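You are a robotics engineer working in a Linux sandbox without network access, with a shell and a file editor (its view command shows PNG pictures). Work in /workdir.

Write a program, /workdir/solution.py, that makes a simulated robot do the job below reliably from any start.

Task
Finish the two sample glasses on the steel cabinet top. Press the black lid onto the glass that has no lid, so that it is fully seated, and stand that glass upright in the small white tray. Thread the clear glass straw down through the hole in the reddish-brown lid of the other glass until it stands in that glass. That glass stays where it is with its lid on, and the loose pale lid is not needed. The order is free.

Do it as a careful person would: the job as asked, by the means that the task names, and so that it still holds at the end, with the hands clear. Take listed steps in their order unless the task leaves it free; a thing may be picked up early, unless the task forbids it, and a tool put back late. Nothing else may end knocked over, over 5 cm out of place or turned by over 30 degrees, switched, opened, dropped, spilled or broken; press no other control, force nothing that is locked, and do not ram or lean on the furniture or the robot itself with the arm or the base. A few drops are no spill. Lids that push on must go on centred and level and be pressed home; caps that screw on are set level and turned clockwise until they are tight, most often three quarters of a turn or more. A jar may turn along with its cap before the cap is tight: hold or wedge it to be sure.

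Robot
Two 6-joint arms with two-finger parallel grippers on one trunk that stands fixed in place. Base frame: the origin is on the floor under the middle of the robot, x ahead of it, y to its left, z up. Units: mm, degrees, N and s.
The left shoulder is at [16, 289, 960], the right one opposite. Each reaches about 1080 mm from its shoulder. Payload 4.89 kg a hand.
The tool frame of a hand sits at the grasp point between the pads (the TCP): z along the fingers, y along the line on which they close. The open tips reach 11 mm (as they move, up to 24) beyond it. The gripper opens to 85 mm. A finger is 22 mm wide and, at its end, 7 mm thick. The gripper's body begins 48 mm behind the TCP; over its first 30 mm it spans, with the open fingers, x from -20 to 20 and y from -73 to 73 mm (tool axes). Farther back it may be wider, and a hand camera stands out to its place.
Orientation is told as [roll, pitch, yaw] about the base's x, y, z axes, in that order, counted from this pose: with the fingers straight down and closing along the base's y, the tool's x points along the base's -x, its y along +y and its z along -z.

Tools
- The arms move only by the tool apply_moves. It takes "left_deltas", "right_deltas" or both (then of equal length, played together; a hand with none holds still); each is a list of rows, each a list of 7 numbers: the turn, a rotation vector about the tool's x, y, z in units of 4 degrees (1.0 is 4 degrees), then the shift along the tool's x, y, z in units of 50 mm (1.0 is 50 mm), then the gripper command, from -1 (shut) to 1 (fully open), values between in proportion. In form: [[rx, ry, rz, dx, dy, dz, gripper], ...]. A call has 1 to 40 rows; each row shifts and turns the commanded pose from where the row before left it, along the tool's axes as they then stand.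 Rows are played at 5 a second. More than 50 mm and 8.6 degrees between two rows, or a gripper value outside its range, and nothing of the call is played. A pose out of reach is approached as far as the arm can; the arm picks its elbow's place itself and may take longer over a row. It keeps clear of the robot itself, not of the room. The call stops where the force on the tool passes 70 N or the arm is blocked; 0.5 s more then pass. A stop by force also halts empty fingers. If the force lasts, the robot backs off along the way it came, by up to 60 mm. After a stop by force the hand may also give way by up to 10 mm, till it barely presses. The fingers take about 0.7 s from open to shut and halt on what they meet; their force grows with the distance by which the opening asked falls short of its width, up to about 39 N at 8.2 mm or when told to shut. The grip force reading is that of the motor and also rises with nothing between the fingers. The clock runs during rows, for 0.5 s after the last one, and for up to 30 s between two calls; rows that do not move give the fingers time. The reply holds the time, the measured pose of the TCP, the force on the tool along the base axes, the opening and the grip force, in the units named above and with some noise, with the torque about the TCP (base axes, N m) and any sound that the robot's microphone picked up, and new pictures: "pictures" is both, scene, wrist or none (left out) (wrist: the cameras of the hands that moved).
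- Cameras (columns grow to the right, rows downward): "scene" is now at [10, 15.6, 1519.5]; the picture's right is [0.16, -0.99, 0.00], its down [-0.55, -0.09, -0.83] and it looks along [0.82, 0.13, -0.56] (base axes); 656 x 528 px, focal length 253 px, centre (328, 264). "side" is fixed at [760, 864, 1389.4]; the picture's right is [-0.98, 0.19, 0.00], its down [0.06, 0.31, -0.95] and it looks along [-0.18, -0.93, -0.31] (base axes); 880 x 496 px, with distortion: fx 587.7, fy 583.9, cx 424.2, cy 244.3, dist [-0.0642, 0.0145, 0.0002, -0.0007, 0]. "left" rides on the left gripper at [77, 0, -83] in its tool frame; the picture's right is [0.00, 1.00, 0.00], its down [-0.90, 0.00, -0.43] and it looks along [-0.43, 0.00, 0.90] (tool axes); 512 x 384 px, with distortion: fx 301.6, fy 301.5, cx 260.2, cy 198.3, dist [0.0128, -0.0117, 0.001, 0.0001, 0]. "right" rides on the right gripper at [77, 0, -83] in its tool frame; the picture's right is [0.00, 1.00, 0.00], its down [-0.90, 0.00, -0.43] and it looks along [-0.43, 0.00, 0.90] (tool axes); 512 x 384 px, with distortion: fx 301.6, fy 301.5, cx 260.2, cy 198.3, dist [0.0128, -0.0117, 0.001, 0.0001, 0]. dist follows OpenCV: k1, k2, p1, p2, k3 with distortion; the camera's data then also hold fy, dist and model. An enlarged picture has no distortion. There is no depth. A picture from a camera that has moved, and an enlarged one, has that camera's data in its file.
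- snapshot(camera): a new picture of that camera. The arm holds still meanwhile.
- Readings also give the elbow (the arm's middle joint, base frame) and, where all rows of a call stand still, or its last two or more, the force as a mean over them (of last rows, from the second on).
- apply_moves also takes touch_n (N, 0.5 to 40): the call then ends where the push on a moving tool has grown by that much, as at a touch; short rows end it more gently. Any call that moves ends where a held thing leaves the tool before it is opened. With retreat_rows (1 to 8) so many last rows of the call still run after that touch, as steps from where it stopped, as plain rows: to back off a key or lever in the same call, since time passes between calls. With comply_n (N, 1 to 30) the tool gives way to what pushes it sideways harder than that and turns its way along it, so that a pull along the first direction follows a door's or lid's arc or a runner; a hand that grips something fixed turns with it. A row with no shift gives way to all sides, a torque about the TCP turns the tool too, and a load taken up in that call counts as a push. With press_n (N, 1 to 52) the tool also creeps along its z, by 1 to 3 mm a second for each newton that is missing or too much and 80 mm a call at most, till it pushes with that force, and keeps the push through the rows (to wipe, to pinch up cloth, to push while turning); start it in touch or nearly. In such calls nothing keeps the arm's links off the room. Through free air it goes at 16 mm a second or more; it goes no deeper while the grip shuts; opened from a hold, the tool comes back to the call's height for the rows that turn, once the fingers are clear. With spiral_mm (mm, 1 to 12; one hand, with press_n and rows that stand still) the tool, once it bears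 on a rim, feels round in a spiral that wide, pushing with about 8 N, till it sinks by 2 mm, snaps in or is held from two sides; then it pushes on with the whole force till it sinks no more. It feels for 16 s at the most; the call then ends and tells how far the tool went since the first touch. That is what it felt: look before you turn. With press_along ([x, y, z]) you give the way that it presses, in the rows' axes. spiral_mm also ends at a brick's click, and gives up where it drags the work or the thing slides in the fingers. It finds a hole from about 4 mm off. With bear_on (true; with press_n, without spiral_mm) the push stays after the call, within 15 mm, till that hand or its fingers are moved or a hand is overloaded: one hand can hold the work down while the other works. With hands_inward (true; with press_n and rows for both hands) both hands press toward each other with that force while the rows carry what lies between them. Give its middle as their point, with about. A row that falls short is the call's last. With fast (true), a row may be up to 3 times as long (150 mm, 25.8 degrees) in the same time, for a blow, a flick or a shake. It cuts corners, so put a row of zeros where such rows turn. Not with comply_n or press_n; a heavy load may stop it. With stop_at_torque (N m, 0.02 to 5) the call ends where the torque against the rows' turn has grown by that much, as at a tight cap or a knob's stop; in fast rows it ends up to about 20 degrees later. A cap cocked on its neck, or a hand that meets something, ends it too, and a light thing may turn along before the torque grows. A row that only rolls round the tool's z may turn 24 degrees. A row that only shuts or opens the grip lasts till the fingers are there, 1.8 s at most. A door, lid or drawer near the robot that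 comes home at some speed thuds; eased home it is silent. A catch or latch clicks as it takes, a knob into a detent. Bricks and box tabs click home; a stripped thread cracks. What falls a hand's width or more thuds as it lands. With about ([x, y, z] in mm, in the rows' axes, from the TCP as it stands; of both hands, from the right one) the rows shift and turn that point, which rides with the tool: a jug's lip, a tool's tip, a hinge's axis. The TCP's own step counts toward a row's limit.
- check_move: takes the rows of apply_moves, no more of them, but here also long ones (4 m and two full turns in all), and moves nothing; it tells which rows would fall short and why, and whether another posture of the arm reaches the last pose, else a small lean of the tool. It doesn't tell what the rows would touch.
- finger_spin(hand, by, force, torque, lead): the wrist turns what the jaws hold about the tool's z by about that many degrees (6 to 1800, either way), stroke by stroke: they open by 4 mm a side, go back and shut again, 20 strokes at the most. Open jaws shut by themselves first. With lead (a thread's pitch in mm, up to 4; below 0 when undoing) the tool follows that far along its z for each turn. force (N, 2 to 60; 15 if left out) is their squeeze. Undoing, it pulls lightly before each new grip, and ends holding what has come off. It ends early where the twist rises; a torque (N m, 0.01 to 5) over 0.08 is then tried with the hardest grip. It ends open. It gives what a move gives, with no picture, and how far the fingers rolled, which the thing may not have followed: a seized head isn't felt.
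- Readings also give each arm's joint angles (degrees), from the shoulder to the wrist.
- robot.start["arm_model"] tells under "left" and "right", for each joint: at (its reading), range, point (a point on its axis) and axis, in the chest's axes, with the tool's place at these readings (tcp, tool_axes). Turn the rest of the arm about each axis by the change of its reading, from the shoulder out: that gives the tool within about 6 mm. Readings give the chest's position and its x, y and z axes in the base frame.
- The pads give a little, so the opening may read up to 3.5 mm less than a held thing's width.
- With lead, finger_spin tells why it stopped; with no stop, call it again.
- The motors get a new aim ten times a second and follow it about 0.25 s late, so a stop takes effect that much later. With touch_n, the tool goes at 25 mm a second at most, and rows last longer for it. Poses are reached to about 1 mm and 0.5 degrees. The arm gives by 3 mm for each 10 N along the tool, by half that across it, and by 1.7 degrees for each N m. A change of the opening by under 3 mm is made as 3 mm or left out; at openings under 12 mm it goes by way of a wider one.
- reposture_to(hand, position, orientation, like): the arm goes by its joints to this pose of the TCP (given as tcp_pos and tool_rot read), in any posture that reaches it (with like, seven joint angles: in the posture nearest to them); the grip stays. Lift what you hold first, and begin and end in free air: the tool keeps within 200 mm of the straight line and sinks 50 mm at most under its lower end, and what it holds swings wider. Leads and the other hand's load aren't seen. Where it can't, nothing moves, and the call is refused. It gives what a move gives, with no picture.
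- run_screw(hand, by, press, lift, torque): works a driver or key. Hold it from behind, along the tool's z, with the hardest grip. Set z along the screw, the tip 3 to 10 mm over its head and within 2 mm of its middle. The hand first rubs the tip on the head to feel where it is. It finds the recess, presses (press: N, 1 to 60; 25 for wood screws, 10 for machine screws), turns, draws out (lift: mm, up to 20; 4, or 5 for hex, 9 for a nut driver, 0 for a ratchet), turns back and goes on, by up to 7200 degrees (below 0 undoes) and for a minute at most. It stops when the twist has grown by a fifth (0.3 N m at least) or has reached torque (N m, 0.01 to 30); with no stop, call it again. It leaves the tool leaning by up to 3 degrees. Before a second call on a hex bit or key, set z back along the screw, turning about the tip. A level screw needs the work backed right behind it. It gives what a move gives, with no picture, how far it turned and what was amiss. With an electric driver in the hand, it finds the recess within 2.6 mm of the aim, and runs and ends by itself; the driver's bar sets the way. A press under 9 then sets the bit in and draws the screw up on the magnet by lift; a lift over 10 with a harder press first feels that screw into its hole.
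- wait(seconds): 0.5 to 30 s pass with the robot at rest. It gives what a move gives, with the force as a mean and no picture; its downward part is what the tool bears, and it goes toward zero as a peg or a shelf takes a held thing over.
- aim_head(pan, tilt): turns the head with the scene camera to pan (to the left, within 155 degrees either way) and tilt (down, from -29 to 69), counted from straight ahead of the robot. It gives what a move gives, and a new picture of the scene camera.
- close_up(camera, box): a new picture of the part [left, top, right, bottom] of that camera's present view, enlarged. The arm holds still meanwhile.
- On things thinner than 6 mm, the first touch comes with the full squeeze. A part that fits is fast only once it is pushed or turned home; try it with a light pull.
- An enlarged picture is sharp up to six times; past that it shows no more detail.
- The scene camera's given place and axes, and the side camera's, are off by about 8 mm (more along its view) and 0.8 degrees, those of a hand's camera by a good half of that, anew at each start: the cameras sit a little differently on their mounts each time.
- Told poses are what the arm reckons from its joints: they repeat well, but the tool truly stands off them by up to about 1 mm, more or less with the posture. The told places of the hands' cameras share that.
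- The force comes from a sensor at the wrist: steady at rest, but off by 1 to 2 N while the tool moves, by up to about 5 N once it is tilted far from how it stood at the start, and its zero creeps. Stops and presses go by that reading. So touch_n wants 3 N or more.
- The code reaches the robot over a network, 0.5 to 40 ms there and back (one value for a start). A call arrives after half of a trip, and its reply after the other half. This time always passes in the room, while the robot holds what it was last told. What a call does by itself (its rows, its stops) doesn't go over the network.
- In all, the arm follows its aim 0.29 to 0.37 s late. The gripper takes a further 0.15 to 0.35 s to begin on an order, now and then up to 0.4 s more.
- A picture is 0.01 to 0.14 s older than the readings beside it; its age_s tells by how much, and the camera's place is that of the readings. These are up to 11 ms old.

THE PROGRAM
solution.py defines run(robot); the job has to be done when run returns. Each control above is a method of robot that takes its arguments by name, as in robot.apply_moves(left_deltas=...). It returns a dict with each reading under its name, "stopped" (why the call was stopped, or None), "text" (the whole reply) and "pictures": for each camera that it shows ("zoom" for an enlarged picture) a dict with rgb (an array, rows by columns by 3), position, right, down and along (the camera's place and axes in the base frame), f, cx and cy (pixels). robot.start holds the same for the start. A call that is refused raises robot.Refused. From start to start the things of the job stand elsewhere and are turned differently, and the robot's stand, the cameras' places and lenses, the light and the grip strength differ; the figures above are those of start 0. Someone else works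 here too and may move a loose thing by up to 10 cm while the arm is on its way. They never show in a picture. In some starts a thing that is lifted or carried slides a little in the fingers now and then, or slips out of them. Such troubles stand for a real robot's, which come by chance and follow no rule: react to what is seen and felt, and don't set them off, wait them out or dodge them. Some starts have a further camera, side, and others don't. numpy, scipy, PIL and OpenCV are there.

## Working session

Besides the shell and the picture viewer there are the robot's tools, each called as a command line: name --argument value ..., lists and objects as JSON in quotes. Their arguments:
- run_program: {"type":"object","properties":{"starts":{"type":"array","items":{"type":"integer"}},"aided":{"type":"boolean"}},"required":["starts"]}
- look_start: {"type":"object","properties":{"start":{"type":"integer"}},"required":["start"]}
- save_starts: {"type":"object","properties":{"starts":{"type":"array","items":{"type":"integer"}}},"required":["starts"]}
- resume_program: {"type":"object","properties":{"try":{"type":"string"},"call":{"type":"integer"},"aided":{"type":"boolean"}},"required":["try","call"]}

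Start 0 reads:
clock: 0.0
left_tcp_pos: [342.7, 183.0, 1316.9]
left_tool_rot: [0.0, 0.1, 0.0]
left_wrist_force: [0.0, 0.0, 0.0]
left_wrist_torque: [0.0, 0.0, 0.0]
left_grip_width: 85.2
left_grip_force: 0.0
left_joint angles: [18.7, -13.7, 0.0, 75.3, 61.5, 90.0, 18.7]
left_elbow: [-38.0, 445.9, 1373.1]
right_tcp_pos: [371.9, -110.3, 1297.5]
right_tool_rot: [0.0, 0.1, 0.0]
right_wrist_force: [0.0, 0.0, 0.0]
right_wrist_torque: [0.0, 0.0, 0.0]
right_grip_width: 85.2
right_grip_force: 0.0
right_joint angles: [27.0, -5.5, 0.0, 71.9, 66.4, 90.0, 27.0]
right_elbow: [21.0, -431.8, 1383.0]
chest position: [-0.0, 0.0, 960.1]
chest axes: [[1.0, 0.0, 0.0], [0.0, 1.0, 0.0], [0.0, 0.0, 1.0]]
head pan, tilt: [9.2, 34.0]
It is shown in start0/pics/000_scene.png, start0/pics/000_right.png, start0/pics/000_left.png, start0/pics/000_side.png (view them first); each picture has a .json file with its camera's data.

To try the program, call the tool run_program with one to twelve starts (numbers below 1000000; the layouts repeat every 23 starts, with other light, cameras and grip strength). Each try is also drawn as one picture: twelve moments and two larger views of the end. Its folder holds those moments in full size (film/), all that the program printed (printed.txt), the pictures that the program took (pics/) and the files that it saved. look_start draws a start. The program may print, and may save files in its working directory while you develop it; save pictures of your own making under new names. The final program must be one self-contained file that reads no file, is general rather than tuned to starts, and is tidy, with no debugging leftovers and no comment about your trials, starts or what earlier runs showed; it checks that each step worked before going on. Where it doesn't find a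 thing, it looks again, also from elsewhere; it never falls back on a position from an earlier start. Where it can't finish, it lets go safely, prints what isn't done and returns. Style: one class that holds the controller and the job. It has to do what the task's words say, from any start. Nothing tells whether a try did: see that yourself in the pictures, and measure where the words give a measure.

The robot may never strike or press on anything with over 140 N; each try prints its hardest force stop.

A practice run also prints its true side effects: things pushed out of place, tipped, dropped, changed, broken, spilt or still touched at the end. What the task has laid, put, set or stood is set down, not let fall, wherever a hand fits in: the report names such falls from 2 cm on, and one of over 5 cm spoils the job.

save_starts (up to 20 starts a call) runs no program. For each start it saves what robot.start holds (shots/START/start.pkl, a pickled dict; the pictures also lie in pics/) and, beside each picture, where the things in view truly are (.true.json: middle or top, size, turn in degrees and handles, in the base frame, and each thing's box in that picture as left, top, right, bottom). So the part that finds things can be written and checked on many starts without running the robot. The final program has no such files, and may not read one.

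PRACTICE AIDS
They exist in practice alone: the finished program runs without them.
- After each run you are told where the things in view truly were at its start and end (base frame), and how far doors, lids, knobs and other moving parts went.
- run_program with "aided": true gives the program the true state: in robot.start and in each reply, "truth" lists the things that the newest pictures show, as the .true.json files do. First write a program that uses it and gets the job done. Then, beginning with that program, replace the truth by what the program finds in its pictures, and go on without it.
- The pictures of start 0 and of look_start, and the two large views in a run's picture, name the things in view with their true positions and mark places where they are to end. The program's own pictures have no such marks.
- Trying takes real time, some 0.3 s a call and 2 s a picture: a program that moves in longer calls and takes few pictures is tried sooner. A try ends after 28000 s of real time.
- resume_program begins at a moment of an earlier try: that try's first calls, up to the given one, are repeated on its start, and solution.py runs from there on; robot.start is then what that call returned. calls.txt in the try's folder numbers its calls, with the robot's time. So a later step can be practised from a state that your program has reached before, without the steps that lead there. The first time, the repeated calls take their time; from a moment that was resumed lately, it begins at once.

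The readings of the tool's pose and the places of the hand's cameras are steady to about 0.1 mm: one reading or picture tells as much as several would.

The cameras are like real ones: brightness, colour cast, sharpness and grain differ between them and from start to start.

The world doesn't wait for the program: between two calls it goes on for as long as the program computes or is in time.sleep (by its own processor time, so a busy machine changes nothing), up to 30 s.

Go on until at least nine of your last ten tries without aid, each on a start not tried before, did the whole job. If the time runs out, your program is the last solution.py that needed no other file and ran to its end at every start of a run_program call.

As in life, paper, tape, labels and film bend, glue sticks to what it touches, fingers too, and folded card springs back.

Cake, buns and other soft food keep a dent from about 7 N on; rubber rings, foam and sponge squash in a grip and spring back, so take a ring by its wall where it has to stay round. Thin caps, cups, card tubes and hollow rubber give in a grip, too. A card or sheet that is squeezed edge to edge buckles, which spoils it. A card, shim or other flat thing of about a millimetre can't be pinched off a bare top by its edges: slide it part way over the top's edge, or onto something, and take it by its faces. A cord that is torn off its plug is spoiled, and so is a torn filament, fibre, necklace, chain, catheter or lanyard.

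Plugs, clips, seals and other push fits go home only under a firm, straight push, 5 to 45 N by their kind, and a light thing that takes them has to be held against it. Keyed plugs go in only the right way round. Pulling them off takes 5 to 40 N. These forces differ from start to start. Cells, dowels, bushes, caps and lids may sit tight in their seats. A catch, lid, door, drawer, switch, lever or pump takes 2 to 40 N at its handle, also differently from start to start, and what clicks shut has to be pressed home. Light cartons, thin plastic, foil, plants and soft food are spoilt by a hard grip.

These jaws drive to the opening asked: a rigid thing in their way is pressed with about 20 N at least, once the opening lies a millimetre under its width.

```bash
cd /workdir; ls -laR . | head -60; nproc; free -g; python3 -c "import sys; print(sys.version)"; pip list 2>/dev/null | head -80
```

```text
.:
total 16
drwxr-xr-x  4 agent agent 4096 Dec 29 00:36 .
drwxr-xr-x 22 root  root  4096 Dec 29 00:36 ..
drwxr-xr-x  2 agent agent 4096 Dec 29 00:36 pics
drwxr-xr-x  3 agent agent 4096 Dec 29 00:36 start0

./pics:
total 8
drwxr-xr-x 2 agent agent 4096 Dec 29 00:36 .
drwxr-xr-x 4 agent agent 4096 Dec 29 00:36 ..

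./start0:
total 12
drwxr-xr-x 3 agent agent 4096 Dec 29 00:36 .
drwxr-xr-x 4 agent agent 4096 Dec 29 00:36 ..
drwxr-xr-x 2 agent agent 4096 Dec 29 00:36 pics

./start0/pics:
total 1536
drwxr-xr-x 2 agent agent   4096 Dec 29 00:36 .
drwxr-xr-x 3 agent agent   4096 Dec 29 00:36 ..
-rw-r--r-- 1 agent agent    268 Jan  1  1970 000_left.json
-rw-r--r-- 1 agent agent 217272 Jan  1  1970 000_left.png
-rw-r--r-- 1 agent agent    271 Jan  1  1970 000_right.json
-rw-r--r-- 1 agent agent 221442 Jan  1  1970 000_right.png
-rw-r--r-- 1 agent agent    194 Jan  1  1970 000_scene.json
-rw-r--r-- 1 agent agent 484808 Jan  1  1970 000_scene.png
-rw-r--r-- 1 agent agent    275 Jan  1  1970 000_side.json
-rw-r--r-- 1 agent agent 614227 Jan  1  1970 000_side.png
2
               total        used        free      shared  buff/cache   available
Mem:               3           0           3           0           0           3
Swap:              0           0           0
3.13.15 (main, Aug  5 2026, 12:25:43) [GCC 15.3.0]
```

View /workdir/start0/pics/000_scene.png

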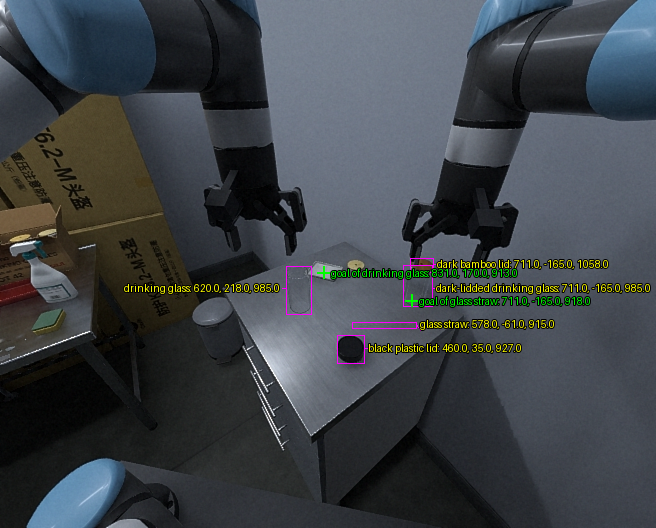

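View /workdir/start0/pics/000_right.png

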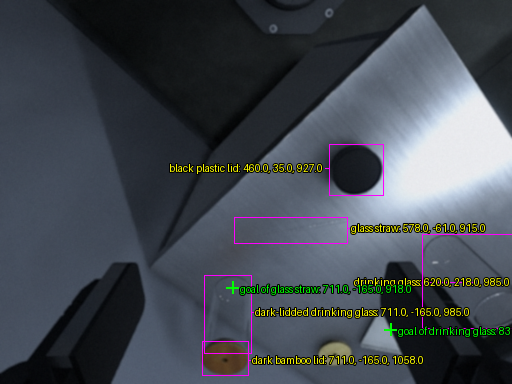

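View /workdir/start0/pics/000_left.png

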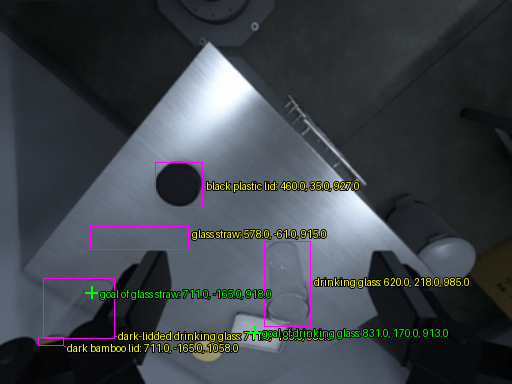

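View /workdir/start0/pics/000_side.png

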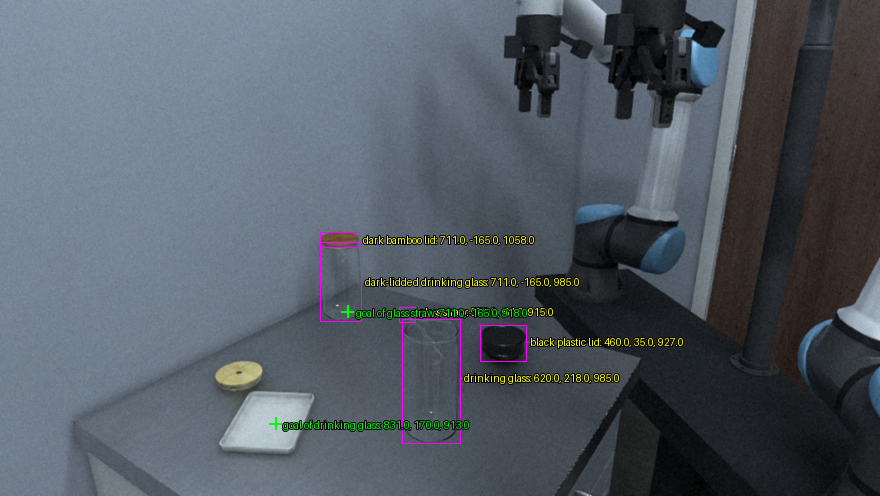

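save_starts --starts '[0,1,2,3,4,5,6,7,8,9,10,11,12,13,14,15,16,17,18,19]'

```text
shots/0: start.pkl, pics/000_scene.true.json, pics/000_right.true.json, pics/000_left.true.json, pics/000_side.true.json
shots/1: start.pkl, pics/000_scene.true.json, pics/000_right.true.json, pics/000_left.true.json, pics/000_side.true.json
shots/2: start.pkl, pics/000_scene.true.json, pics/000_right.true.json, pics/000_left.true.json, pics/000_side.true.json
shots/3: start.pkl, pics/000_scene.true.json, pics/000_right.true.json, pics/000_left.true.json, pics/000_side.true.json
shots/4: start.pkl, pics/000_scene.true.json, pics/000_right.true.json, pics/000_left.true.json, pics/000_side.true.json
shots/5: start.pkl, pics/000_scene.true.json, pics/000_right.true.json, pics/000_left.true.json, pics/000_side.true.json
shots/6: start.pkl, pics/000_scene.true.json, pics/000_right.true.json, pics/000_left.true.json, pics/000_side.true.json
shots/7: start.pkl, pics/000_scene.true.json, pics/000_right.true.json, pics/000_left.true.json, pics/000_side.true.json
shots/8: start.pkl, pics/000_scene.true.json, pics/000_right.true.json, pics/000_left.true.json, pics/000_side.true.json
shots/9: start.pkl, pics/000_scene.true.json, pics/000_right.true.json, pics/000_left.true.json, pics/000_side.true.json
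shots/10: start.pkl, pics/000_scene.true.json, pics/000_right.true.json, pics/000_left.true.json, pics/000_side.true.json
shots/11: start.pkl, pics/000_scene.true.json, pics/000_right.true.json, pics/000_left.true.json, pics/000_side.true.json
shots/12: start.pkl, pics/000_scene.true.json, pics/000_right.true.json, pics/000_left.true.json, pics/000_side.true.json
shots/13: start.pkl, pics/000_scene.true.json, pics/000_right.true.json, pics/000_left.true.json, pics/000_side.true.json
shots/14: start.pkl, pics/000_scene.true.json, pics/000_right.true.json, pics/000_left.true.json, pics/000_side.true.json
shots/15: start.pkl, pics/000_scene.true.json, pics/000_right.true.json, pics/000_left.true.json, pics/000_side.true.json
shots/16: start.pkl, pics/000_scene.true.json, pics/000_right.true.json, pics/000_left.true.json, pics/000_side.true.json
shots/17: start.pkl, pics/000_scene.true.json, pics/000_right.true.json, pics/000_left.true.json, pics/000_side.true.json
shots/18: start.pkl, pics/000_scene.true.json, pics/000_right.true.json, pics/000_left.true.json, pics/000_side.true.json
shots/19: start.pkl, pics/000_scene.true.json, pics/000_right.true.json, pics/000_left.true.json, pics/000_side.true.json
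```

save_starts --starts '[20,21,22,23,24,25,26,27,28,29,30,31,32,33,34,35,36,37,38,39]'

```text
shots/20: start.pkl, pics/000_scene.true.json, pics/000_right.true.json, pics/000_left.true.json, pics/000_side.true.json
shots/21: start.pkl, pics/000_scene.true.json, pics/000_right.true.json, pics/000_left.true.json, pics/000_side.true.json
shots/22: start.pkl, pics/000_scene.true.json, pics/000_right.true.json, pics/000_left.true.json, pics/000_side.true.json
shots/23: start.pkl, pics/000_scene.true.json, pics/000_right.true.json, pics/000_left.true.json, pics/000_side.true.json
shots/24: start.pkl, pics/000_scene.true.json, pics/000_right.true.json, pics/000_left.true.json, pics/000_side.true.json
shots/25: start.pkl, pics/000_scene.true.json, pics/000_right.true.json, pics/000_left.true.json, pics/000_side.true.json
shots/26: start.pkl, pics/000_scene.true.json, pics/000_right.true.json, pics/000_left.true.json, pics/000_side.true.json
shots/27: start.pkl, pics/000_scene.true.json, pics/000_right.true.json, pics/000_left.true.json, pics/000_side.true.json
shots/28: start.pkl, pics/000_scene.true.json, pics/000_right.true.json, pics/000_left.true.json, pics/000_side.true.json
shots/29: start.pkl, pics/000_scene.true.json, pics/000_right.true.json, pics/000_left.true.json, pics/000_side.true.json
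shots/30: start.pkl, pics/000_scene.true.json, pics/000_right.true.json, pics/000_left.true.json, pics/000_side.true.json
shots/31: start.pkl, pics/000_scene.true.json, pics/000_right.true.json, pics/000_left.true.json, pics/000_side.true.json
shots/32: start.pkl, pics/000_scene.true.json, pics/000_right.true.json, pics/000_left.true.json, pics/000_side.true.json
shots/33: start.pkl, pics/000_scene.true.json, pics/000_right.true.json, pics/000_left.true.json, pics/000_side.true.json
shots/34: start.pkl, pics/000_scene.true.json, pics/000_right.true.json, pics/000_left.true.json, pics/000_side.true.json
shots/35: start.pkl, pics/000_scene.true.json, pics/000_right.true.json, pics/000_left.true.json, pics/000_side.true.json
shots/36: start.pkl, pics/000_scene.true.json, pics/000_right.true.json, pics/000_left.true.json, pics/000_side.true.json
shots/37: start.pkl, pics/000_scene.true.json, pics/000_right.true.json, pics/000_left.true.json, pics/000_side.true.json
shots/38: start.pkl, pics/000_scene.true.json, pics/000_right.true.json, pics/000_left.true.json, pics/000_side.true.json
shots/39: start.pkl, pics/000_scene.true.json, pics/000_right.true.json, pics/000_left.true.json, pics/000_side.true.json
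```

```bash
cd /workdir; ls shots/0 shots/0/pics; for c in scene right left side; do echo $c; cat shots/0/pics/000_$c.true.json; echo; done; python3 -c "
import pickle
d=pickle.load(open('shots/0/start.pkl','rb'))
for k,v in d.items():
    if k=='pictures':
        for c,p in v.items(): print(c,{a:(b if a!='rgb' else b.shape) for a,b in p.items()})
    else: print(k,':',v)
"
```

```text
shots/0:
pics
start.pkl

shots/0/pics:
000_left.json
000_left.png
000_left.true.json
000_right.json
000_right.png
000_right.true.json
000_scene.json
000_scene.png
000_scene.true.json
000_side.json
000_side.png
000_side.true.json
scene
{"time_s": 0.0, "things": [{"name": "drinking glass", "centre": [620.0, 218.0, 985.0], "size": [72.0, 70.0, 148.0], "yaw": 93.0, "tilt": 0, "foot_top_z": [911.0, 1059.0], "box": [286, 266, 311, 314]}, {"name": "white weighing tray", "top": [831.0, 170.0, 913.0], "size": [116.0, 86.0], "yaw": -104.0}, {"name": "glass straw", "centre": [578.0, -61.0, 915.0], "size": [200.0, 8.0, 8.0], "yaw": 103.0, "tilt": 0, "foot_top_z": [911.0, 919.0], "box": [352, 322, 416, 328]}, {"name": "dark-lidded drinking glass", "centre": [711.0, -165.0, 985.0], "size": [72.0, 70.0, 148.0], "yaw": -178.0, "tilt": 0, "foot_top_z": [911.0, 1059.0], "box": [403, 265, 432, 306]}, {"name": "black plastic lid", "centre": [460.0, 35.0, 927.0], "size": [75.0, 75.0, 33.0], "yaw": -45.0, "tilt": 0, "foot_top_z": [911.0, 944.0], "box": [337, 335, 364, 363]}, {"name": "dark bamboo lid", "centre": [711.0, -165.0, 1058.0], "size": [70.0, 70.0, 15.0], "yaw": -178.0, "tilt": 0, "foot_top_z": [1050.0, 1065.0], "box": [410, 258, 433, 272]}]}
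right
{"time_s": 0.0, "things": [{"name": "drinking glass", "centre": [620.0, 218.0, 985.0], "size": [72.0, 70.0, 148.0], "yaw": 93.0, "tilt": 0, "foot_top_z": [911.0, 1059.0], "box": [422, 234, 525, 328]}, {"name": "white weighing tray", "top": [831.0, 170.0, 913.0], "size": [116.0, 86.0], "yaw": -104.0}, {"name": "glass straw", "centre": [578.0, -61.0, 915.0], "size": [200.0, 8.0, 8.0], "yaw": 103.0, "tilt": 0, "foot_top_z": [911.0, 919.0], "box": [234, 217, 347, 243]}, {"name": "dark-lidded drinking glass", "centre": [711.0, -165.0, 985.0], "size": [72.0, 70.0, 148.0], "yaw": -178.0, "tilt": 0, "foot_top_z": [911.0, 1059.0], "box": [204, 275, 251, 353]}, {"name": "black plastic lid", "centre": [460.0, 35.0, 927.0], "size": [75.0, 75.0, 33.0], "yaw": -45.0, "tilt": 0, "foot_top_z": [911.0, 944.0], "box": [329, 144, 383, 195]}, {"name": "dark bamboo lid", "centre": [711.0, -165.0, 1058.0], "size": [70.0, 70.0, 15.0], "yaw": -178.0, "tilt": 0, "foot_top_z": [1050.0, 1065.0], "box": [202, 341, 248, 375]}]}
left
{"time_s": 0.0, "things": [{"name": "drinking glass", "centre": [620.0, 218.0, 985.0], "size": [72.0, 70.0, 148.0], "yaw": 93.0, "tilt": 0, "foot_top_z": [911.0, 1059.0], "box": [264, 241, 310, 326]}, {"name": "white weighing tray", "top": [831.0, 170.0, 913.0], "size": [116.0, 86.0], "yaw": -104.0}, {"name": "glass straw", "centre": [578.0, -61.0, 915.0], "size": [200.0, 8.0, 8.0], "yaw": 103.0, "tilt": 0, "foot_top_z": [911.0, 919.0], "box": [90, 226, 188, 249]}, {"name": "dark-lidded drinking glass", "centre": [711.0, -165.0, 985.0], "size": [72.0, 70.0, 148.0], "yaw": -178.0, "tilt": 0, "foot_top_z": [911.0, 1059.0], "box": [43, 278, 114, 338]}, {"name": "black plastic lid", "centre": [460.0, 35.0, 927.0], "size": [75.0, 75.0, 33.0], "yaw": -45.0, "tilt": 0, "foot_top_z":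 [911.0, 944.0], "box": [155, 162, 202, 207]}, {"name": "dark bamboo lid", "centre": [711.0, -165.0, 1058.0], "size": [70.0, 70.0, 15.0], "yaw": -178.0, "tilt": 0, "foot_top_z": [1050.0, 1065.0], "box": [38, 337, 63, 345]}]}
side
{"time_s": 0.0, "things": [{"name": "drinking glass", "centre": [620.0, 218.0, 985.0], "size": [72.0, 70.0, 148.0], "yaw": 93.0, "tilt": 0, "foot_top_z": [911.0, 1059.0], "box": [402, 319, 460, 443]}, {"name": "white weighing tray", "top": [831.0, 170.0, 913.0], "size": [116.0, 86.0], "yaw": -104.0}, {"name": "glass straw", "centre": [578.0, -61.0, 915.0], "size": [200.0, 8.0, 8.0], "yaw": 103.0, "tilt": 0, "foot_top_z": [911.0, 919.0], "box": [399, 307, 415, 322]}, {"name": "dark-lidded drinking glass", "centre": [711.0, -165.0, 985.0], "size": [72.0, 70.0, 148.0], "yaw": -178.0, "tilt": 0, "foot_top_z": [911.0, 1059.0], "box": [320, 242, 361, 321]}, {"name": "black plastic lid", "centre": [460.0, 35.0, 927.0], "size": [75.0, 75.0, 33.0], "yaw": -45.0, "tilt": 0, "foot_top_z": [911.0, 944.0], "box": [480, 325, 526, 361]}, {"name": "dark bamboo lid", "centre": [711.0, -165.0, 1058.0], "size": [70.0, 70.0, 15.0], "yaw": -178.0, "tilt": 0, "foot_top_z": [1050.0, 1065.0], "box": [320, 232, 359, 247]}]}
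stopped : None
text : clock: 0.0
left_tcp_pos: [342.7, 183.0, 1316.9]
left_tool_rot: [0.0, 0.1, 0.0]
left_wrist_force: [0.0, 0.0, 0.0]
left_wrist_torque: [0.0, 0.0, 0.0]
left_grip_width: 85.2
left_grip_force: 0.0
left_joint angles: [18.7, -13.7, 0.0, 75.3, 61.5, 90.0, 18.7]
left_elbow: [-38.0, 445.9, 1373.1]
right_tcp_pos: [371.9, -110.3, 1297.5]
right_tool_rot: [0.0, 0.1, 0.0]
right_wrist_force: [0.0, 0.0, 0.0]
right_wrist_torque: [0.0, 0.0, 0.0]
right_grip_width: 85.2
right_grip_force: 0.0
right_joint angles: [27.0, -5.5, 0.0, 71.9, 66.4, 90.0, 27.0]
right_elbow: [21.0, -431.8, 1383.0]
chest position: [-0.0, 0.0, 960.1]
chest axes: [[1.0, 0.0, 0.0], [0.0, 1.0, 0.0], [0.0, 0.0, 1.0]]
head pan, tilt: [9.2, 34.0]
clock : 0.0
left_tcp_pos : [342.7, 183.0, 1316.9]
left_tool_rot : [0.0, 0.1, 0.0]
left_wrist_force : [0.0, 0.0, 0.0]
left_wrist_torque : [0.0, 0.0, 0.0]
left_grip_width : 85.2
left_grip_force : 0.0
left_joint angles : [18.7, -13.7, 0.0, 75.3, 61.5, 90.0, 18.7]
left_elbow : [-38.0, 445.9, 1373.1]
right_tcp_pos : [371.9, -110.3, 1297.5]
right_tool_rot : [0.0, 0.1, 0.0]
right_wrist_force : [0.0, 0.0, 0.0]
right_wrist_torque : [0.0, 0.0, 0.0]
right_grip_width : 85.2
right_grip_force : 0.0
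right_joint angles : [27.0, -5.5, 0.0, 71.9, 66.4, 90.0, 27.0]
right_elbow : [21.0, -431.8, 1383.0]
chest position : [-0.0, 0.0, 960.1]
chest axes : [[1.0, 0.0, 0.0], [0.0, 1.0, 0.0], [0.0, 0.0, 1.0]]
head pan, tilt : [9.2, 34.0]
scene {'position': array([  10. ,   15.6, 1519.5]), 'right': array([ 0.1599, -0.9871,  0.    ]), 'down': array([-0.5523, -0.0894, -0.8288]), 'along': array([ 0.8182,  0.1325, -0.5595]), 'f': 253.2, 'cx': 328.0, 'cy': 264.0, 'age_s': 0.047, 'rgb': (528, 656, 3)}
right {'position': array([ 295. , -110.9, 1380.9]), 'right': array([3.e-04, 1.e+00, 4.e-04]), 'down': array([ 9.037e-01, -4.000e-04,  4.281e-01]), 'along': array([ 4.281e-01,  3.000e-04, -9.037e-01]), 'f': 301.6, 'cx': 260.2, 'cy': 198.3, 'fy': 301.5, 'dist': array([ 0.0128, -0.0117,  0.001 ,  0.0001,  0.    ]), 'model': 'radial', 'age_s': 0.026, 'rgb': (384, 512, 3)}
left {'position': array([ 267. ,  182.1, 1401.1]), 'right': array([-1.0e-04,  1.0e+00,  1.2e-03]), 'down': array([ 9.040e-01, -4.000e-04,  4.276e-01]), 'along': array([ 0.4276,  0.0011, -0.904 ]), 'f': 301.6, 'cx': 260.2, 'cy': 198.3, 'fy': 301.5, 'dist': array([ 0.0128, -0.0117,  0.001 ,  0.0001,  0.    ]), 'model': 'radial', 'age_s': 0.05, 'rgb': (384, 512, 3)}
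side {'position': array([ 760. ,  864. , 1389.4]), 'right': array([-0.9824,  0.1866,  0.    ]), 'down': array([ 0.0582,  0.3063, -0.9501]), 'along': array([-0.1773, -0.9335, -0.3118]), 'f': 587.7, 'cx': 424.2, 'cy': 244.3, 'fy': 583.9, 'dist': array([-0.0642,  0.0145,  0.0002, -0.0007,  0.    ]), 'model': 'radial', 'age_s': 0.029, 'rgb': (496, 880, 3)}
arm_model : {'left': {'at': [18.68, -13.7, 0.0, 75.35, 61.53, 90.01, 18.7], 'range': [[-170.0, 170.0], [-95.0, 112.0], [0.0, 0.0], [2.0, 164.0], [-66.0, 273.0], [-170.0, 170.0], [-175.0, 175.0]], 'point': [[60.0, 420.0, 0.0], [15.8, 289.3, 0.0], [15.8, 289.3, 0.0], [-37.6, 445.6, 412.9], [289.2, 335.1, 599.1], [248.5, 214.8, 599.1], [343.1, 182.9, 498.9]], 'axis': [[0.0, 0.0, -1.0], [0.3202, 0.9473, 0.0], [0.0, 0.0, 0.0], [0.3202, 0.9473, 0.0], [-0.3202, -0.9473, 0.0], [0.9473, -0.3202, -0.002], [0.0018, -0.0007, 1.0]], 'slides': [False, False, False, False, False, False, False], 'tcp': [342.8, 183.0, 356.8], 'tool_axes': [[-1.0, -0.0004, 0.0018], [-0.0004, 1.0, 0.0007], [-0.0018, 0.0007, -1.0]]}, 'right': {'at': [27.03, -5.47, 0.0, 71.91, 66.38, 89.97, 27.01], 'range': [[-170.0, 170.0], [-95.0, 112.0], [0.0, 0.0], [2.0, 164.0], [-66.0, 273.0], [-170.0, 170.0], [-175.0, 175.0]], 'point': [[60.0, -420.0, 0.0], [-2.7, -297.1, 0.0], [-2.7, -297.1, 0.0], [20.8, -432.2, 423.1], [340.8, -268.9, 579.7], [283.1, -155.7, 579.7], [372.1, -110.3, 479.6]], 'axis': [[0.0, 0.0, 1.0], [-0.4544, 0.8908, 0.0], [0.0, 0.0, 0.0], [-0.4544, 0.8908, 0.0], [0.4544, -0.8908, 0.0], [-0.8908, -0.4544, 0.001], [-0.0012, 0.0, -1.0]], 'slides': [False, False, False, False, False, False, False], 'tcp': [371.9, -110.3, 337.6], 'tool_axes': [[-1.0, -0.0002, 0.0012], [-0.0002, 1.0, 0.0], [-0.0012, 0.0, -1.0]]}}
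```

```bash
cd /workdir; mkdir -p dev; cat > dev/summ.py <<'E'
import json,glob,pickle,numpy as np
for s in range(40):
    th={}
    for f in glob.glob(f'shots/{s}/pics/*.true.json'):
        for t in json.load(open(f))['things']: th[t['name']]=t
    d=pickle.load(open(f'shots/{s}/start.pkl','rb'))
    def c(n):
        t=th.get(n)
        if not t: return None
        return [int(x) for x in (t.get('centre') or t.get('top'))]+[int(t['yaw'])]
    print(s,'G',c('drinking glass'),'T',c('white weighing tray'),'S',c('glass straw'),'G2',c('dark-lidded drinking glass'),'L',c('black plastic lid'), list(d['pictures'].keys())[-1], [n for n in th if n not in('drinking glass','white weighing tray','glass straw','dark-lidded drinking glass','black plastic lid','dark bamboo lid')])
    print('    ',[ (th[n]['size']) for n in th if True], d['left_tcp_pos'],d['right_tcp_pos'],d['left_tool_rot'],d['head pan, tilt'],d['chest position'])
E
python3 dev/summ.py
```

```text
0 G [620, 218, 985, 93] T [831, 170, 913, -104] S [578, -61, 915, 103] G2 [711, -165, 985, -178] L [460, 35, 927, -45] side []
     [[72.0, 70.0, 148.0], [116.0, 86.0], [200.0, 8.0, 8.0], [72.0, 70.0, 148.0], [75.0, 75.0, 33.0], [70.0, 70.0, 15.0]] [342.7, 183.0, 1316.9] [371.9, -110.3, 1297.5] [0.0, 0.1, 0.0] [9.2, 34.0] [-0.0, 0.0, 960.1]
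1 G [501, 147, 985, 151] T [655, -12, 913, 43] S [595, -148, 915, 164] G2 [821, -176, 985, -171] L [495, 0, 927, -45] side []
     [[72.0, 70.0, 148.0], [116.0, 86.0], [200.0, 8.0, 8.0], [72.0, 70.0, 148.0], [75.0, 75.0, 33.0]] [365.1, 131.1, 1310.5] [362.4, -139.6, 1317.2] [0.0, 0.0, 0.0] [-9.2, 35.5] [-0.2, 0.2, 960.1]
2 G [619, 246, 985, -163] T [831, 127, 913, -123] S [729, -266, 915, 62] G2 [697, -137, 985, 101] L [530, -35, 927, -45] side []
     [[72.0, 70.0, 148.0], [116.0, 86.0], [200.0, 8.0, 8.0], [72.0, 70.0, 148.0], [75.0, 75.0, 33.0], [70.0, 70.0, 15.0]] [483.6, 283.2, 1250.1] [375.6, -97.1, 1249.7] [0.0, 0.0, 0.0] [-7.5, 37.6] [0.1, 0.1, 960.0]
3 G [771, -34, 985, 148] T [843, 121, 913, -43] S [530, -171, 915, 154] G2 [839, -140, 985, -15] L [460, -35, 927, -45] side []
     [[72.0, 70.0, 148.0], [116.0, 86.0], [200.0, 8.0, 8.0], [72.0, 70.0, 148.0], [75.0, 75.0, 33.0]] [373.0, 106.9, 1250.6] [334.5, -196.9, 1345.5] [0.1, -0.2, -0.1] [-3.5, 41.8] [0.2, -0.1, 960.0]
4 G [511, 127, 985, -137] T [824, 235, 913, 56] S [549, -92, 915, -113] G2 [858, -15, 985, 16] L [460, -35, 927, -45] side []
     [[72.0, 70.0, 148.0], [116.0, 86.0], [200.0, 8.0, 8.0], [72.0, 70.0, 148.0], [75.0, 75.0, 33.0]] [397.1, 259.9, 1285.0] [441.6, -174.0, 1249.3] [0.1, -0.1, 0.0] [15.9, 38.9] [-0.1, 0.1, 959.7]
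5 G [612, 239, 985, 145] T [773, 302, 913, -65] S [677, -170, 915, 167] G2 [847, 144, 985, -132] L [460, 35, 927, -45] side []
     [[72.0, 70.0, 148.0], [116.0, 86.0], [200.0, 8.0, 8.0], [72.0, 70.0, 148.0], [75.0, 75.0, 33.0]] [422.7, 368.0, 1250.0] [373.0, -106.1, 1315.0] [0.0, 0.0, 0.0] [11.3, 33.1] [0.0, 0.2, 960.1]
6 G [572, -67, 985, -12] T [905, 221, 913, -100] S [653, -173, 915, -127] G2 [773, 104, 985, 108] L [460, 36, 927, -45] side []
     [[72.0, 70.0, 148.0], [116.0, 86.0], [200.0, 8.0, 8.0], [72.0, 70.0, 148.0], [75.0, 75.0, 33.0]] [343.2, 180.8, 1314.2] [368.9, -120.5, 1292.3] [0.0, -0.1, -0.2] [-5.6, 29.6] [-0.2, -0.0, 960.0]
7 G [526, 180, 985, -4] T [875, 46, 913, -80] S [627, -196, 915, -131] G2 [661, -271, 985, 105] L [460, -35, 927, -45] side []
     [[72.0, 70.0, 148.0], [116.0, 86.0], [200.0, 8.0, 8.0], [72.0, 70.0, 148.0], [75.0, 75.0, 33.0], [70.0, 70.0, 15.0]] [362.4, 138.9, 1270.8] [351.6, -162.8, 1325.0] [0.0, 0.0, 0.1] [-7.6, 39.4] [-0.1, -0.1, 960.0]
8 G [447, 127, 985, 84] T [595, 222, 913, 132] S [682, -226, 915, -3] G2 [600, 50, 985, 148] L [460, -35, 927, -45] side []
     [[72.0, 70.0, 148.0], [116.0, 86.0], [200.0, 8.0, 8.0], [72.0, 70.0, 148.0], [70.0, 70.0, 15.0], [75.0, 75.0, 33.0]] [350.2, 167.3, 1334.7] [448.4, -154.4, 1249.9] [0.0, 0.0, 0.1] [3.3, 50.2] [0.1, 0.1, 960.0]
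9 G [586, 234, 985, 48] T [708, 304, 913, 20] S [645, -246, 915, -40] G2 [734, -27, 985, -11] L [460, -35, 927, -45] side []
     [[72.0, 70.0, 148.0], [116.0, 86.0], [200.0, 8.0, 8.0], [72.0, 70.0, 148.0], [75.0, 75.0, 33.0], [70.0, 70.0, 15.0]] [383.3, 279.7, 1305.2] [377.8, -90.1, 1316.2] [0.0, 0.1, 0.1] [-2.8, 41.7] [-0.2, -0.0, 960.2]
10 G [605, 116, 985, 3] T [824, 161, 913, -80] S [562, -104, 915, -126] G2 [774, -152, 985, -39] L [424, 0, 927, -45] side []
     [[72.0, 70.0, 148.0], [116.0, 86.0], [200.0, 8.0, 8.0], [72.0, 70.0, 148.0], [75.0, 75.0, 33.0], [70.0, 70.0, 15.0]] [359.0, 149.6, 1314.5] [444.0, -166.6, 1249.7] [0.2, 0.0, -0.1] [14.2, 33.7] [0.0, -0.0, 960.0]
11 G [769, 38, 985, -31] T [674, 269, 913, 30] S [697, -143, 915, -145] G2 [802, -162, 985, 119] L [460, -35, 927, -45] side []
     [[72.0, 70.0, 148.0], [116.0, 86.0], [200.0, 8.0, 8.0], [72.0, 70.0, 148.0], [75.0, 75.0, 33.0], [70.0, 70.0, 15.0]] [344.3, 178.4, 1298.8] [423.8, -212.1, 1249.6] [0.0, -0.1, 0.0] [10.5, 32.5] [0.0, -0.1, 960.2]
12 G [516, 202, 985, 132] T [690, 161, 913, 55] S [591, -198, 915, 126] G2 [795, -36, 985, -139] L [495, 0, 927, -45] side []
     [[72.0, 70.0, 148.0], [116.0, 86.0], [200.0, 8.0, 8.0], [72.0, 70.0, 148.0], [75.0, 75.0, 33.0]] [341.0, 184.6, 1309.2] [371.5, -112.1, 1249.9] [0.0, 0.0, -0.1] [7.6, 38.8] [0.1, -0.0, 960.1]
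13 G [541, -101, 985, 117] T [615, 322, 913, -42] S [769, -78, 915, -109] G2 [756, 168, 985, -17] L [460, -35, 927, -45] side []
     [[72.0, 70.0, 148.0], [116.0, 86.0], [200.0, 8.0, 8.0], [72.0, 70.0, 148.0], [75.0, 75.0, 33.0]] [348.1, 172.0, 1304.3] [430.1, -201.3, 1274.4] [0.0, 0.0, 0.0] [12.4, 35.4] [0.2, 0.0, 960.0]
14 G [626, 81, 985, -45] T [696, 207, 913, -5] S [534, 56, 915, 149] G2 [824, 104, 985, -29] L [424, 0, 927, -45] side []
     [[72.0, 70.0, 148.0], [116.0, 86.0], [200.0, 8.0, 8.0], [72.0, 70.0, 148.0], [75.0, 75.0, 33.0]] [412.4, 233.8, 1280.4] [378.1, -86.9, 1250.0] [0.0, 0.0, 0.0] [9.1, 35.2] [0.0, -0.1, 960.0]
15 G [816, 167, 985, -52] T [667, 246, 913, -64] S [605, -73, 915, -43] G2 [770, -181, 985, -1] L [460, -35, 927, -45] side []
     [[72.0, 70.0, 148.0], [116.0, 86.0], [200.0, 8.0, 8.0], [72.0, 70.0, 148.0], [75.0, 75.0, 33.0]] [335.7, 195.3, 1299.8] [376.9, -91.2, 1318.6] [0.0, 0.0, 0.1] [-2.1, 39.2] [0.1, 0.0, 960.1]
16 G [575, 190, 985, 117] T [824, 209, 913, -38] S [682, -187, 915, 73] G2 [731, 98, 985, 151] L [460, 35, 927, -45] side []
     [[72.0, 70.0, 148.0], [116.0, 86.0], [200.0, 8.0, 8.0], [72.0, 70.0, 148.0], [75.0, 75.0, 33.0]] [381.0, 282.8, 1323.2] [371.3, -112.4, 1250.3] [0.0, 0.0, 0.0] [5.9, 36.9] [0.0, 0.1, 960.1]
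17 G [635, -14, 985, 103] T [580, 174, 913, -111] S [540, -236, 915, -51] G2 [861, 11, 985, -157] L [495, -71, 927, -45] side ['weighing tray']
     [[72.0, 70.0, 148.0], [116.0, 86.0], [200.0, 8.0, 8.0], [72.0, 70.0, 148.0], [125.0, 95.0, 12.0], [75.0, 75.0, 33.0]] [430.9, 197.3, 1250.7] [361.4, -141.2, 1306.8] [0.0, -0.1, 0.1] [11.5, 41.9] [0.1, 0.1, 960.0]
18 G [339, 8, 985, -115] T [793, 247, 913, 84] S [559, -189, 915, -29] G2 [747, -135, 985, 172] L [460, -35, 927, -45] side []
     [[72.0, 70.0, 148.0], [116.0, 86.0], [200.0, 8.0, 8.0], [72.0, 70.0, 148.0], [75.0, 75.0, 33.0], [70.0, 70.0, 15.0]] [353.4, 159.7, 1330.9] [424.5, -212.2, 1249.8] [0.0, 0.0, 0.1] [9.2, 49.6] [-0.0, -0.1, 960.0]
19 G [571, 93, 985, 119] T [912, 157, 913, -85] S [637, -218, 915, -140] G2 [737, -89, 985, 4] L [460, -35, 927, -45] side []
     [[72.0, 70.0, 148.0], [116.0, 86.0], [200.0, 8.0, 8.0], [72.0, 70.0, 148.0], [75.0, 75.0, 33.0]] [344.6, 178.3, 1309.3] [345.1, -177.6, 1294.0] [0.0, 0.0, 0.0] [-12.4, 43.8] [0.0, 0.0, 959.9]
20 G [718, -87, 985, -121] T [800, 150, 913, -4] S [535, -220, 915, 148] G2 [785, -152, 985, -46] L [424, 0, 927, -45] side []
     [[72.0, 70.0, 148.0], [116.0, 86.0], [200.0, 8.0, 8.0], [72.0, 70.0, 148.0], [75.0, 75.0, 33.0]] [376.7, 93.7, 1307.3] [350.0, -168.1, 1321.0] [0.0, 0.0, 0.1] [9.7, 43.6] [0.1, -0.0, 960.1]
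21 G [753, -173, 985, 50] T [636, 116, 913, -124] S [564, -220, 915, 163] G2 [786, -31, 985, 165] L [495, -71, 927, -45] side []
     [[72.0, 70.0, 148.0], [116.0, 86.0], [200.0, 8.0, 8.0], [72.0, 70.0, 148.0], [75.0, 75.0, 33.0]] [374.7, 102.0, 1282.7] [341.8, -183.7, 1296.6] [0.0, 0.0, 0.0] [0.1, 42.2] [-0.0, -0.1, 960.0]
22 G [669, 269, 985, 41] T [824, 116, 913, 84] S [612, -54, 915, 143] G2 [657, -239, 985, 86] L [424, 0, 927, -45] side []
     [[72.0, 70.0, 148.0], [116.0, 86.0], [200.0, 8.0, 8.0], [72.0, 70.0, 148.0], [75.0, 75.0, 33.0], [70.0, 70.0, 15.0]] [458.7, 322.5, 1277.3] [380.6, -73.6, 1283.9] [0.0, 0.0, 0.0] [3.3, 45.6] [0.1, 0.0, 960.0]
23 G [620, 219, 985, 93] T [831, 171, 913, -104] S [578, -61, 915, 103] G2 [711, -165, 985, -178] L [460, 36, 927, -45] side []
     [[72.0, 70.0, 148.0], [116.0, 86.0], [200.0, 8.0, 8.0], [72.0, 70.0, 148.0], [75.0, 75.0, 33.0], [70.0, 70.0, 15.0]] [318.8, 221.3, 1336.9] [383.0, -61.3, 1249.9] [0.0, 0.0, 0.1] [0.1, 41.9] [0.0, 0.1, 960.0]
24 G [501, 147, 985, 151] T [655, -12, 913, 43] S [595, -148, 915, 164] G2 [821, -176, 985, -171] L [495, 0, 927, -45] side ['weighing tray']
     [[72.0, 70.0, 148.0], [116.0, 86.0], [200.0, 8.0, 8.0], [72.0, 70.0, 148.0], [75.0, 75.0, 33.0], [70.0, 70.0, 15.0], [125.0, 95.0, 12.0]] [359.8, 145.6, 1284.9] [446.5, -160.1, 1249.6] [0.0, 0.0, 0.0] [6.8, 43.6] [0.2, 0.3, 960.0]
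25 G [619, 246, 985, -163] T [831, 127, 913, -123] S [729, -266, 915, 62] G2 [697, -137, 985, 101] L [530, -35, 927, -45] side []
     [[72.0, 70.0, 148.0], [116.0, 86.0], [200.0, 8.0, 8.0], [72.0, 70.0, 148.0], [70.0, 70.0, 15.0], [75.0, 75.0, 33.0]] [338.3, 189.3, 1321.0] [368.5, -122.7, 1297.7] [0.0, 0.2, 0.2] [1.6, 36.6] [-0.0, -0.0, 960.0]
26 G [771, -34, 985, 148] T [843, 121, 913, -43] S [530, -171, 915, 154] G2 [839, -140, 985, -15] L [460, -35, 927, -45] side []
     [[72.0, 70.0, 148.0], [116.0, 86.0], [200.0, 8.0, 8.0], [72.0, 70.0, 148.0], [75.0, 75.0, 33.0]] [368.5, 120.8, 1320.3] [422.7, -214.8, 1250.2] [0.0, 0.0, 0.0] [7.7, 32.2] [-0.0, -0.0, 960.0]
27 G [511, 127, 985, -137] T [824, 235, 913, 56] S [549, -92, 915, -113] G2 [858, -15, 985, 16] L [460, -35, 927, -45] side []
     [[72.0, 70.0, 148.0], [116.0, 86.0], [200.0, 8.0, 8.0], [72.0, 70.0, 148.0], [75.0, 75.0, 33.0]] [341.5, 183.9, 1315.4] [446.5, -161.1, 1250.4] [0.0, -0.1, 0.0] [10.5, 36.0] [0.0, -0.1, 960.0]
28 G [612, 239, 985, 145] T [773, 302, 913, -65] S [677, -170, 915, 167] G2 [847, 144, 985, -132] L [460, 35, 927, -45] side []
     [[72.0, 70.0, 148.0], [116.0, 86.0], [200.0, 8.0, 8.0], [72.0, 70.0, 148.0], [75.0, 75.0, 33.0]] [394.2, 263.6, 1283.6] [385.4, -45.1, 1318.2] [0.0, 0.0, 0.0] [5.5, 32.6] [0.0, 0.2, 960.2]
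29 G [572, -67, 985, -12] T [905, 221, 913, -100] S [653, -173, 915, -127] G2 [773, 104, 985, 108] L [460, 36, 927, -45] side []
     [[72.0, 70.0, 148.0], [116.0, 86.0], [200.0, 8.0, 8.0], [72.0, 70.0, 148.0], [75.0, 75.0, 33.0]] [345.8, 175.5, 1284.8] [428.3, -203.8, 1249.8] [0.0, 0.0, 0.0] [-3.3, 28.7] [0.1, -0.1, 960.0]
30 G [526, 180, 985, -4] T [875, 46, 913, -80] S [627, -196, 915, -131] G2 [661, -271, 985, 105] L [460, -35, 927, -45] side []
     [[72.0, 70.0, 148.0], [116.0, 86.0], [200.0, 8.0, 8.0], [72.0, 70.0, 148.0], [70.0, 70.0, 15.0], [75.0, 75.0, 33.0]] [365.3, 131.3, 1273.2] [424.9, -211.3, 1250.1] [0.0, 0.0, 0.1] [-7.5, 44.0] [0.1, 0.0, 960.2]
31 G [447, 127, 985, 84] T [595, 222, 913, 132] S [682, -226, 915, -3] G2 [600, 50, 985, 148] L [460, -35, 927, -45] side ['weighing tray']
     [[72.0, 70.0, 148.0], [116.0, 86.0], [200.0, 8.0, 8.0], [72.0, 70.0, 148.0], [70.0, 70.0, 15.0], [125.0, 95.0, 12.0], [75.0, 75.0, 33.0]] [477.4, 294.3, 1249.8] [376.8, -92.2, 1318.0] [0.0, 0.0, 0.0] [7.8, 52.3] [-0.0, -0.1, 959.9]
32 G [586, 234, 985, 48] T [709, 304, 913, 20] S [645, -246, 915, -40] G2 [734, -27, 985, -11] L [460, -35, 927, -45] side ['weighing tray']
     [[72.0, 70.0, 148.0], [116.0, 86.0], [200.0, 8.0, 8.0], [72.0, 70.0, 148.0], [75.0, 75.0, 33.0], [125.0, 95.0, 12.0], [70.0, 70.0, 15.0]] [455.0, 326.9, 1250.0] [368.9, -120.2, 1277.2] [0.0, 0.0, -0.1] [13.1, 43.5] [0.0, 0.2, 960.1]
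33 G [605, 116, 985, 3] T [824, 161, 913, -80] S [562, -104, 915, -126] G2 [774, -152, 985, -39] L [424, 0, 927, -45] side []
     [[72.0, 70.0, 148.0], [116.0, 86.0], [200.0, 8.0, 8.0], [72.0, 70.0, 148.0], [75.0, 75.0, 33.0]] [337.2, 191.7, 1320.3] [368.1, -123.7, 1275.4] [0.0, -0.1, 0.1] [-10.0, 45.0] [0.2, 0.1, 960.1]
34 G [769, 38, 985, -31] T [675, 269, 913, 30] S [696, -144, 915, -145] G2 [802, -163, 985, 119] L [460, -35, 927, -45] side ['weighing tray']
     [[72.0, 70.0, 148.0], [116.0, 86.0], [200.0, 8.0, 8.0], [72.0, 70.0, 148.0], [75.0, 75.0, 33.0], [70.0, 70.0, 15.0], [125.0, 95.0, 12.0]] [443.9, 167.2, 1250.5] [446.0, -163.2, 1250.4] [0.0, -0.1, 0.0] [6.7, 29.4] [0.2, 0.1, 959.9]
35 G [516, 202, 985, 132] T [690, 161, 913, 55] S [591, -198, 915, 126] G2 [796, -36, 985, -139] L [495, 0, 927, -45] side []
     [[72.0, 70.0, 148.0], [116.0, 86.0], [200.0, 8.0, 8.0], [72.0, 70.0, 148.0], [75.0, 75.0, 33.0]] [384.1, 277.9, 1332.8] [363.8, -135.4, 1322.5] [0.0, 0.1, 0.0] [12.5, 43.7] [0.1, 0.0, 960.1]
36 G [541, -101, 985, 117] T [615, 323, 913, -42] S [769, -77, 915, -109] G2 [756, 168, 985, -17] L [460, -35, 927, -45] side []
     [[72.0, 70.0, 148.0], [116.0, 86.0], [200.0, 8.0, 8.0], [72.0, 70.0, 148.0], [75.0, 75.0, 33.0]] [343.2, 180.3, 1294.4] [355.5, -155.0, 1324.1] [0.0, 0.0, 0.1] [9.4, 41.0] [-0.0, -0.1, 960.0]
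37 G [626, 81, 985, -45] T [696, 206, 913, -5] S [534, 56, 915, 149] G2 [824, 103, 985, -29] L [424, 0, 927, -45] side []
     [[72.0, 70.0, 148.0], [116.0, 86.0], [200.0, 8.0, 8.0], [72.0, 70.0, 148.0], [75.0, 75.0, 33.0]] [421.4, 217.9, 1276.7] [366.4, -127.2, 1300.5] [0.0, 0.0, 0.0] [19.5, 36.0] [0.0, 0.1, 959.9]
38 G [816, 167, 985, -52] T [667, 246, 913, -64] S [605, -73, 915, -43] G2 [770, -181, 985, -1] L [460, -35, 927, -45] side []
     [[72.0, 70.0, 148.0], [116.0, 86.0], [200.0, 8.0, 8.0], [72.0, 70.0, 148.0], [75.0, 75.0, 33.0]] [344.6, 177.5, 1296.3] [365.9, -130.6, 1332.5] [-0.2, 0.3, 0.1] [9.2, 38.3] [-0.1, 0.1, 960.0]
39 G [575, 190, 985, 117] T [824, 209, 913, -38] S [682, -187, 915, 73] G2 [731, 98, 985, 151] L [460, 35, 927, -45] side []
     [[72.0, 70.0, 148.0], [116.0, 86.0], [200.0, 8.0, 8.0], [72.0, 70.0, 148.0], [75.0, 75.0, 33.0], [70.0, 70.0, 15.0]] [424.5, 212.3, 1277.3] [382.8, -64.3, 1249.8] [0.0, 0.0, 0.0] [7.6, 30.3] [0.1, 0.1, 960.0]
```

```bash
cd /workdir; cat > dev/mont.py <<'E'
import sys,cv2,numpy as np
def mont(files,cols,scale=1.0,labels=None):
    ims=[cv2.imread(f) if isinstance(f,str) else f for f in files]
    ims=[cv2.resize(i,None,fx=scale,fy=scale,interpolation=cv2.INTER_AREA if scale<1 else cv2.INTER_CUBIC) for i in ims]
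    h=max(i.shape[0] for i in ims); w=max(i.shape[1] for i in ims)
    rows=(len(ims)+cols-1)//cols
    out=np.zeros((rows*h,cols*w,3),np.uint8)
    for k,i in enumerate(ims):
        y,x=k//cols*h,k%cols*w
        out[y:y+i.shape[0],x:x+i.shape[1]]=i
        if labels: cv2.putText(out,str(labels[k]),(x+4,y+16),cv2.FONT_HERSHEY_SIMPLEX,0.5,(0,255,255),1)
    return out
if __name__=='__main__':
    out,cols,scale=sys.argv[1],int(sys.argv[2]),float(sys.argv[3])
    fs=sys.argv[4:]
    cv2.imwrite(out,mont(fs,cols,scale,['/'.join(f.split('/')[-3:]).replace('/pics/','/') for f in fs]))
E
python3 dev/mont.py /tmp/m1.png 4 0.75 $(for i in $(seq 0 11); do echo shots/$i/pics/000_scene.png; done); python3 dev/mont.py /tmp/m2.png 4 0.75 $(for i in $(seq 12 23); do echo shots/$i/pics/000_scene.png; done)
```

```text
(no output)
```

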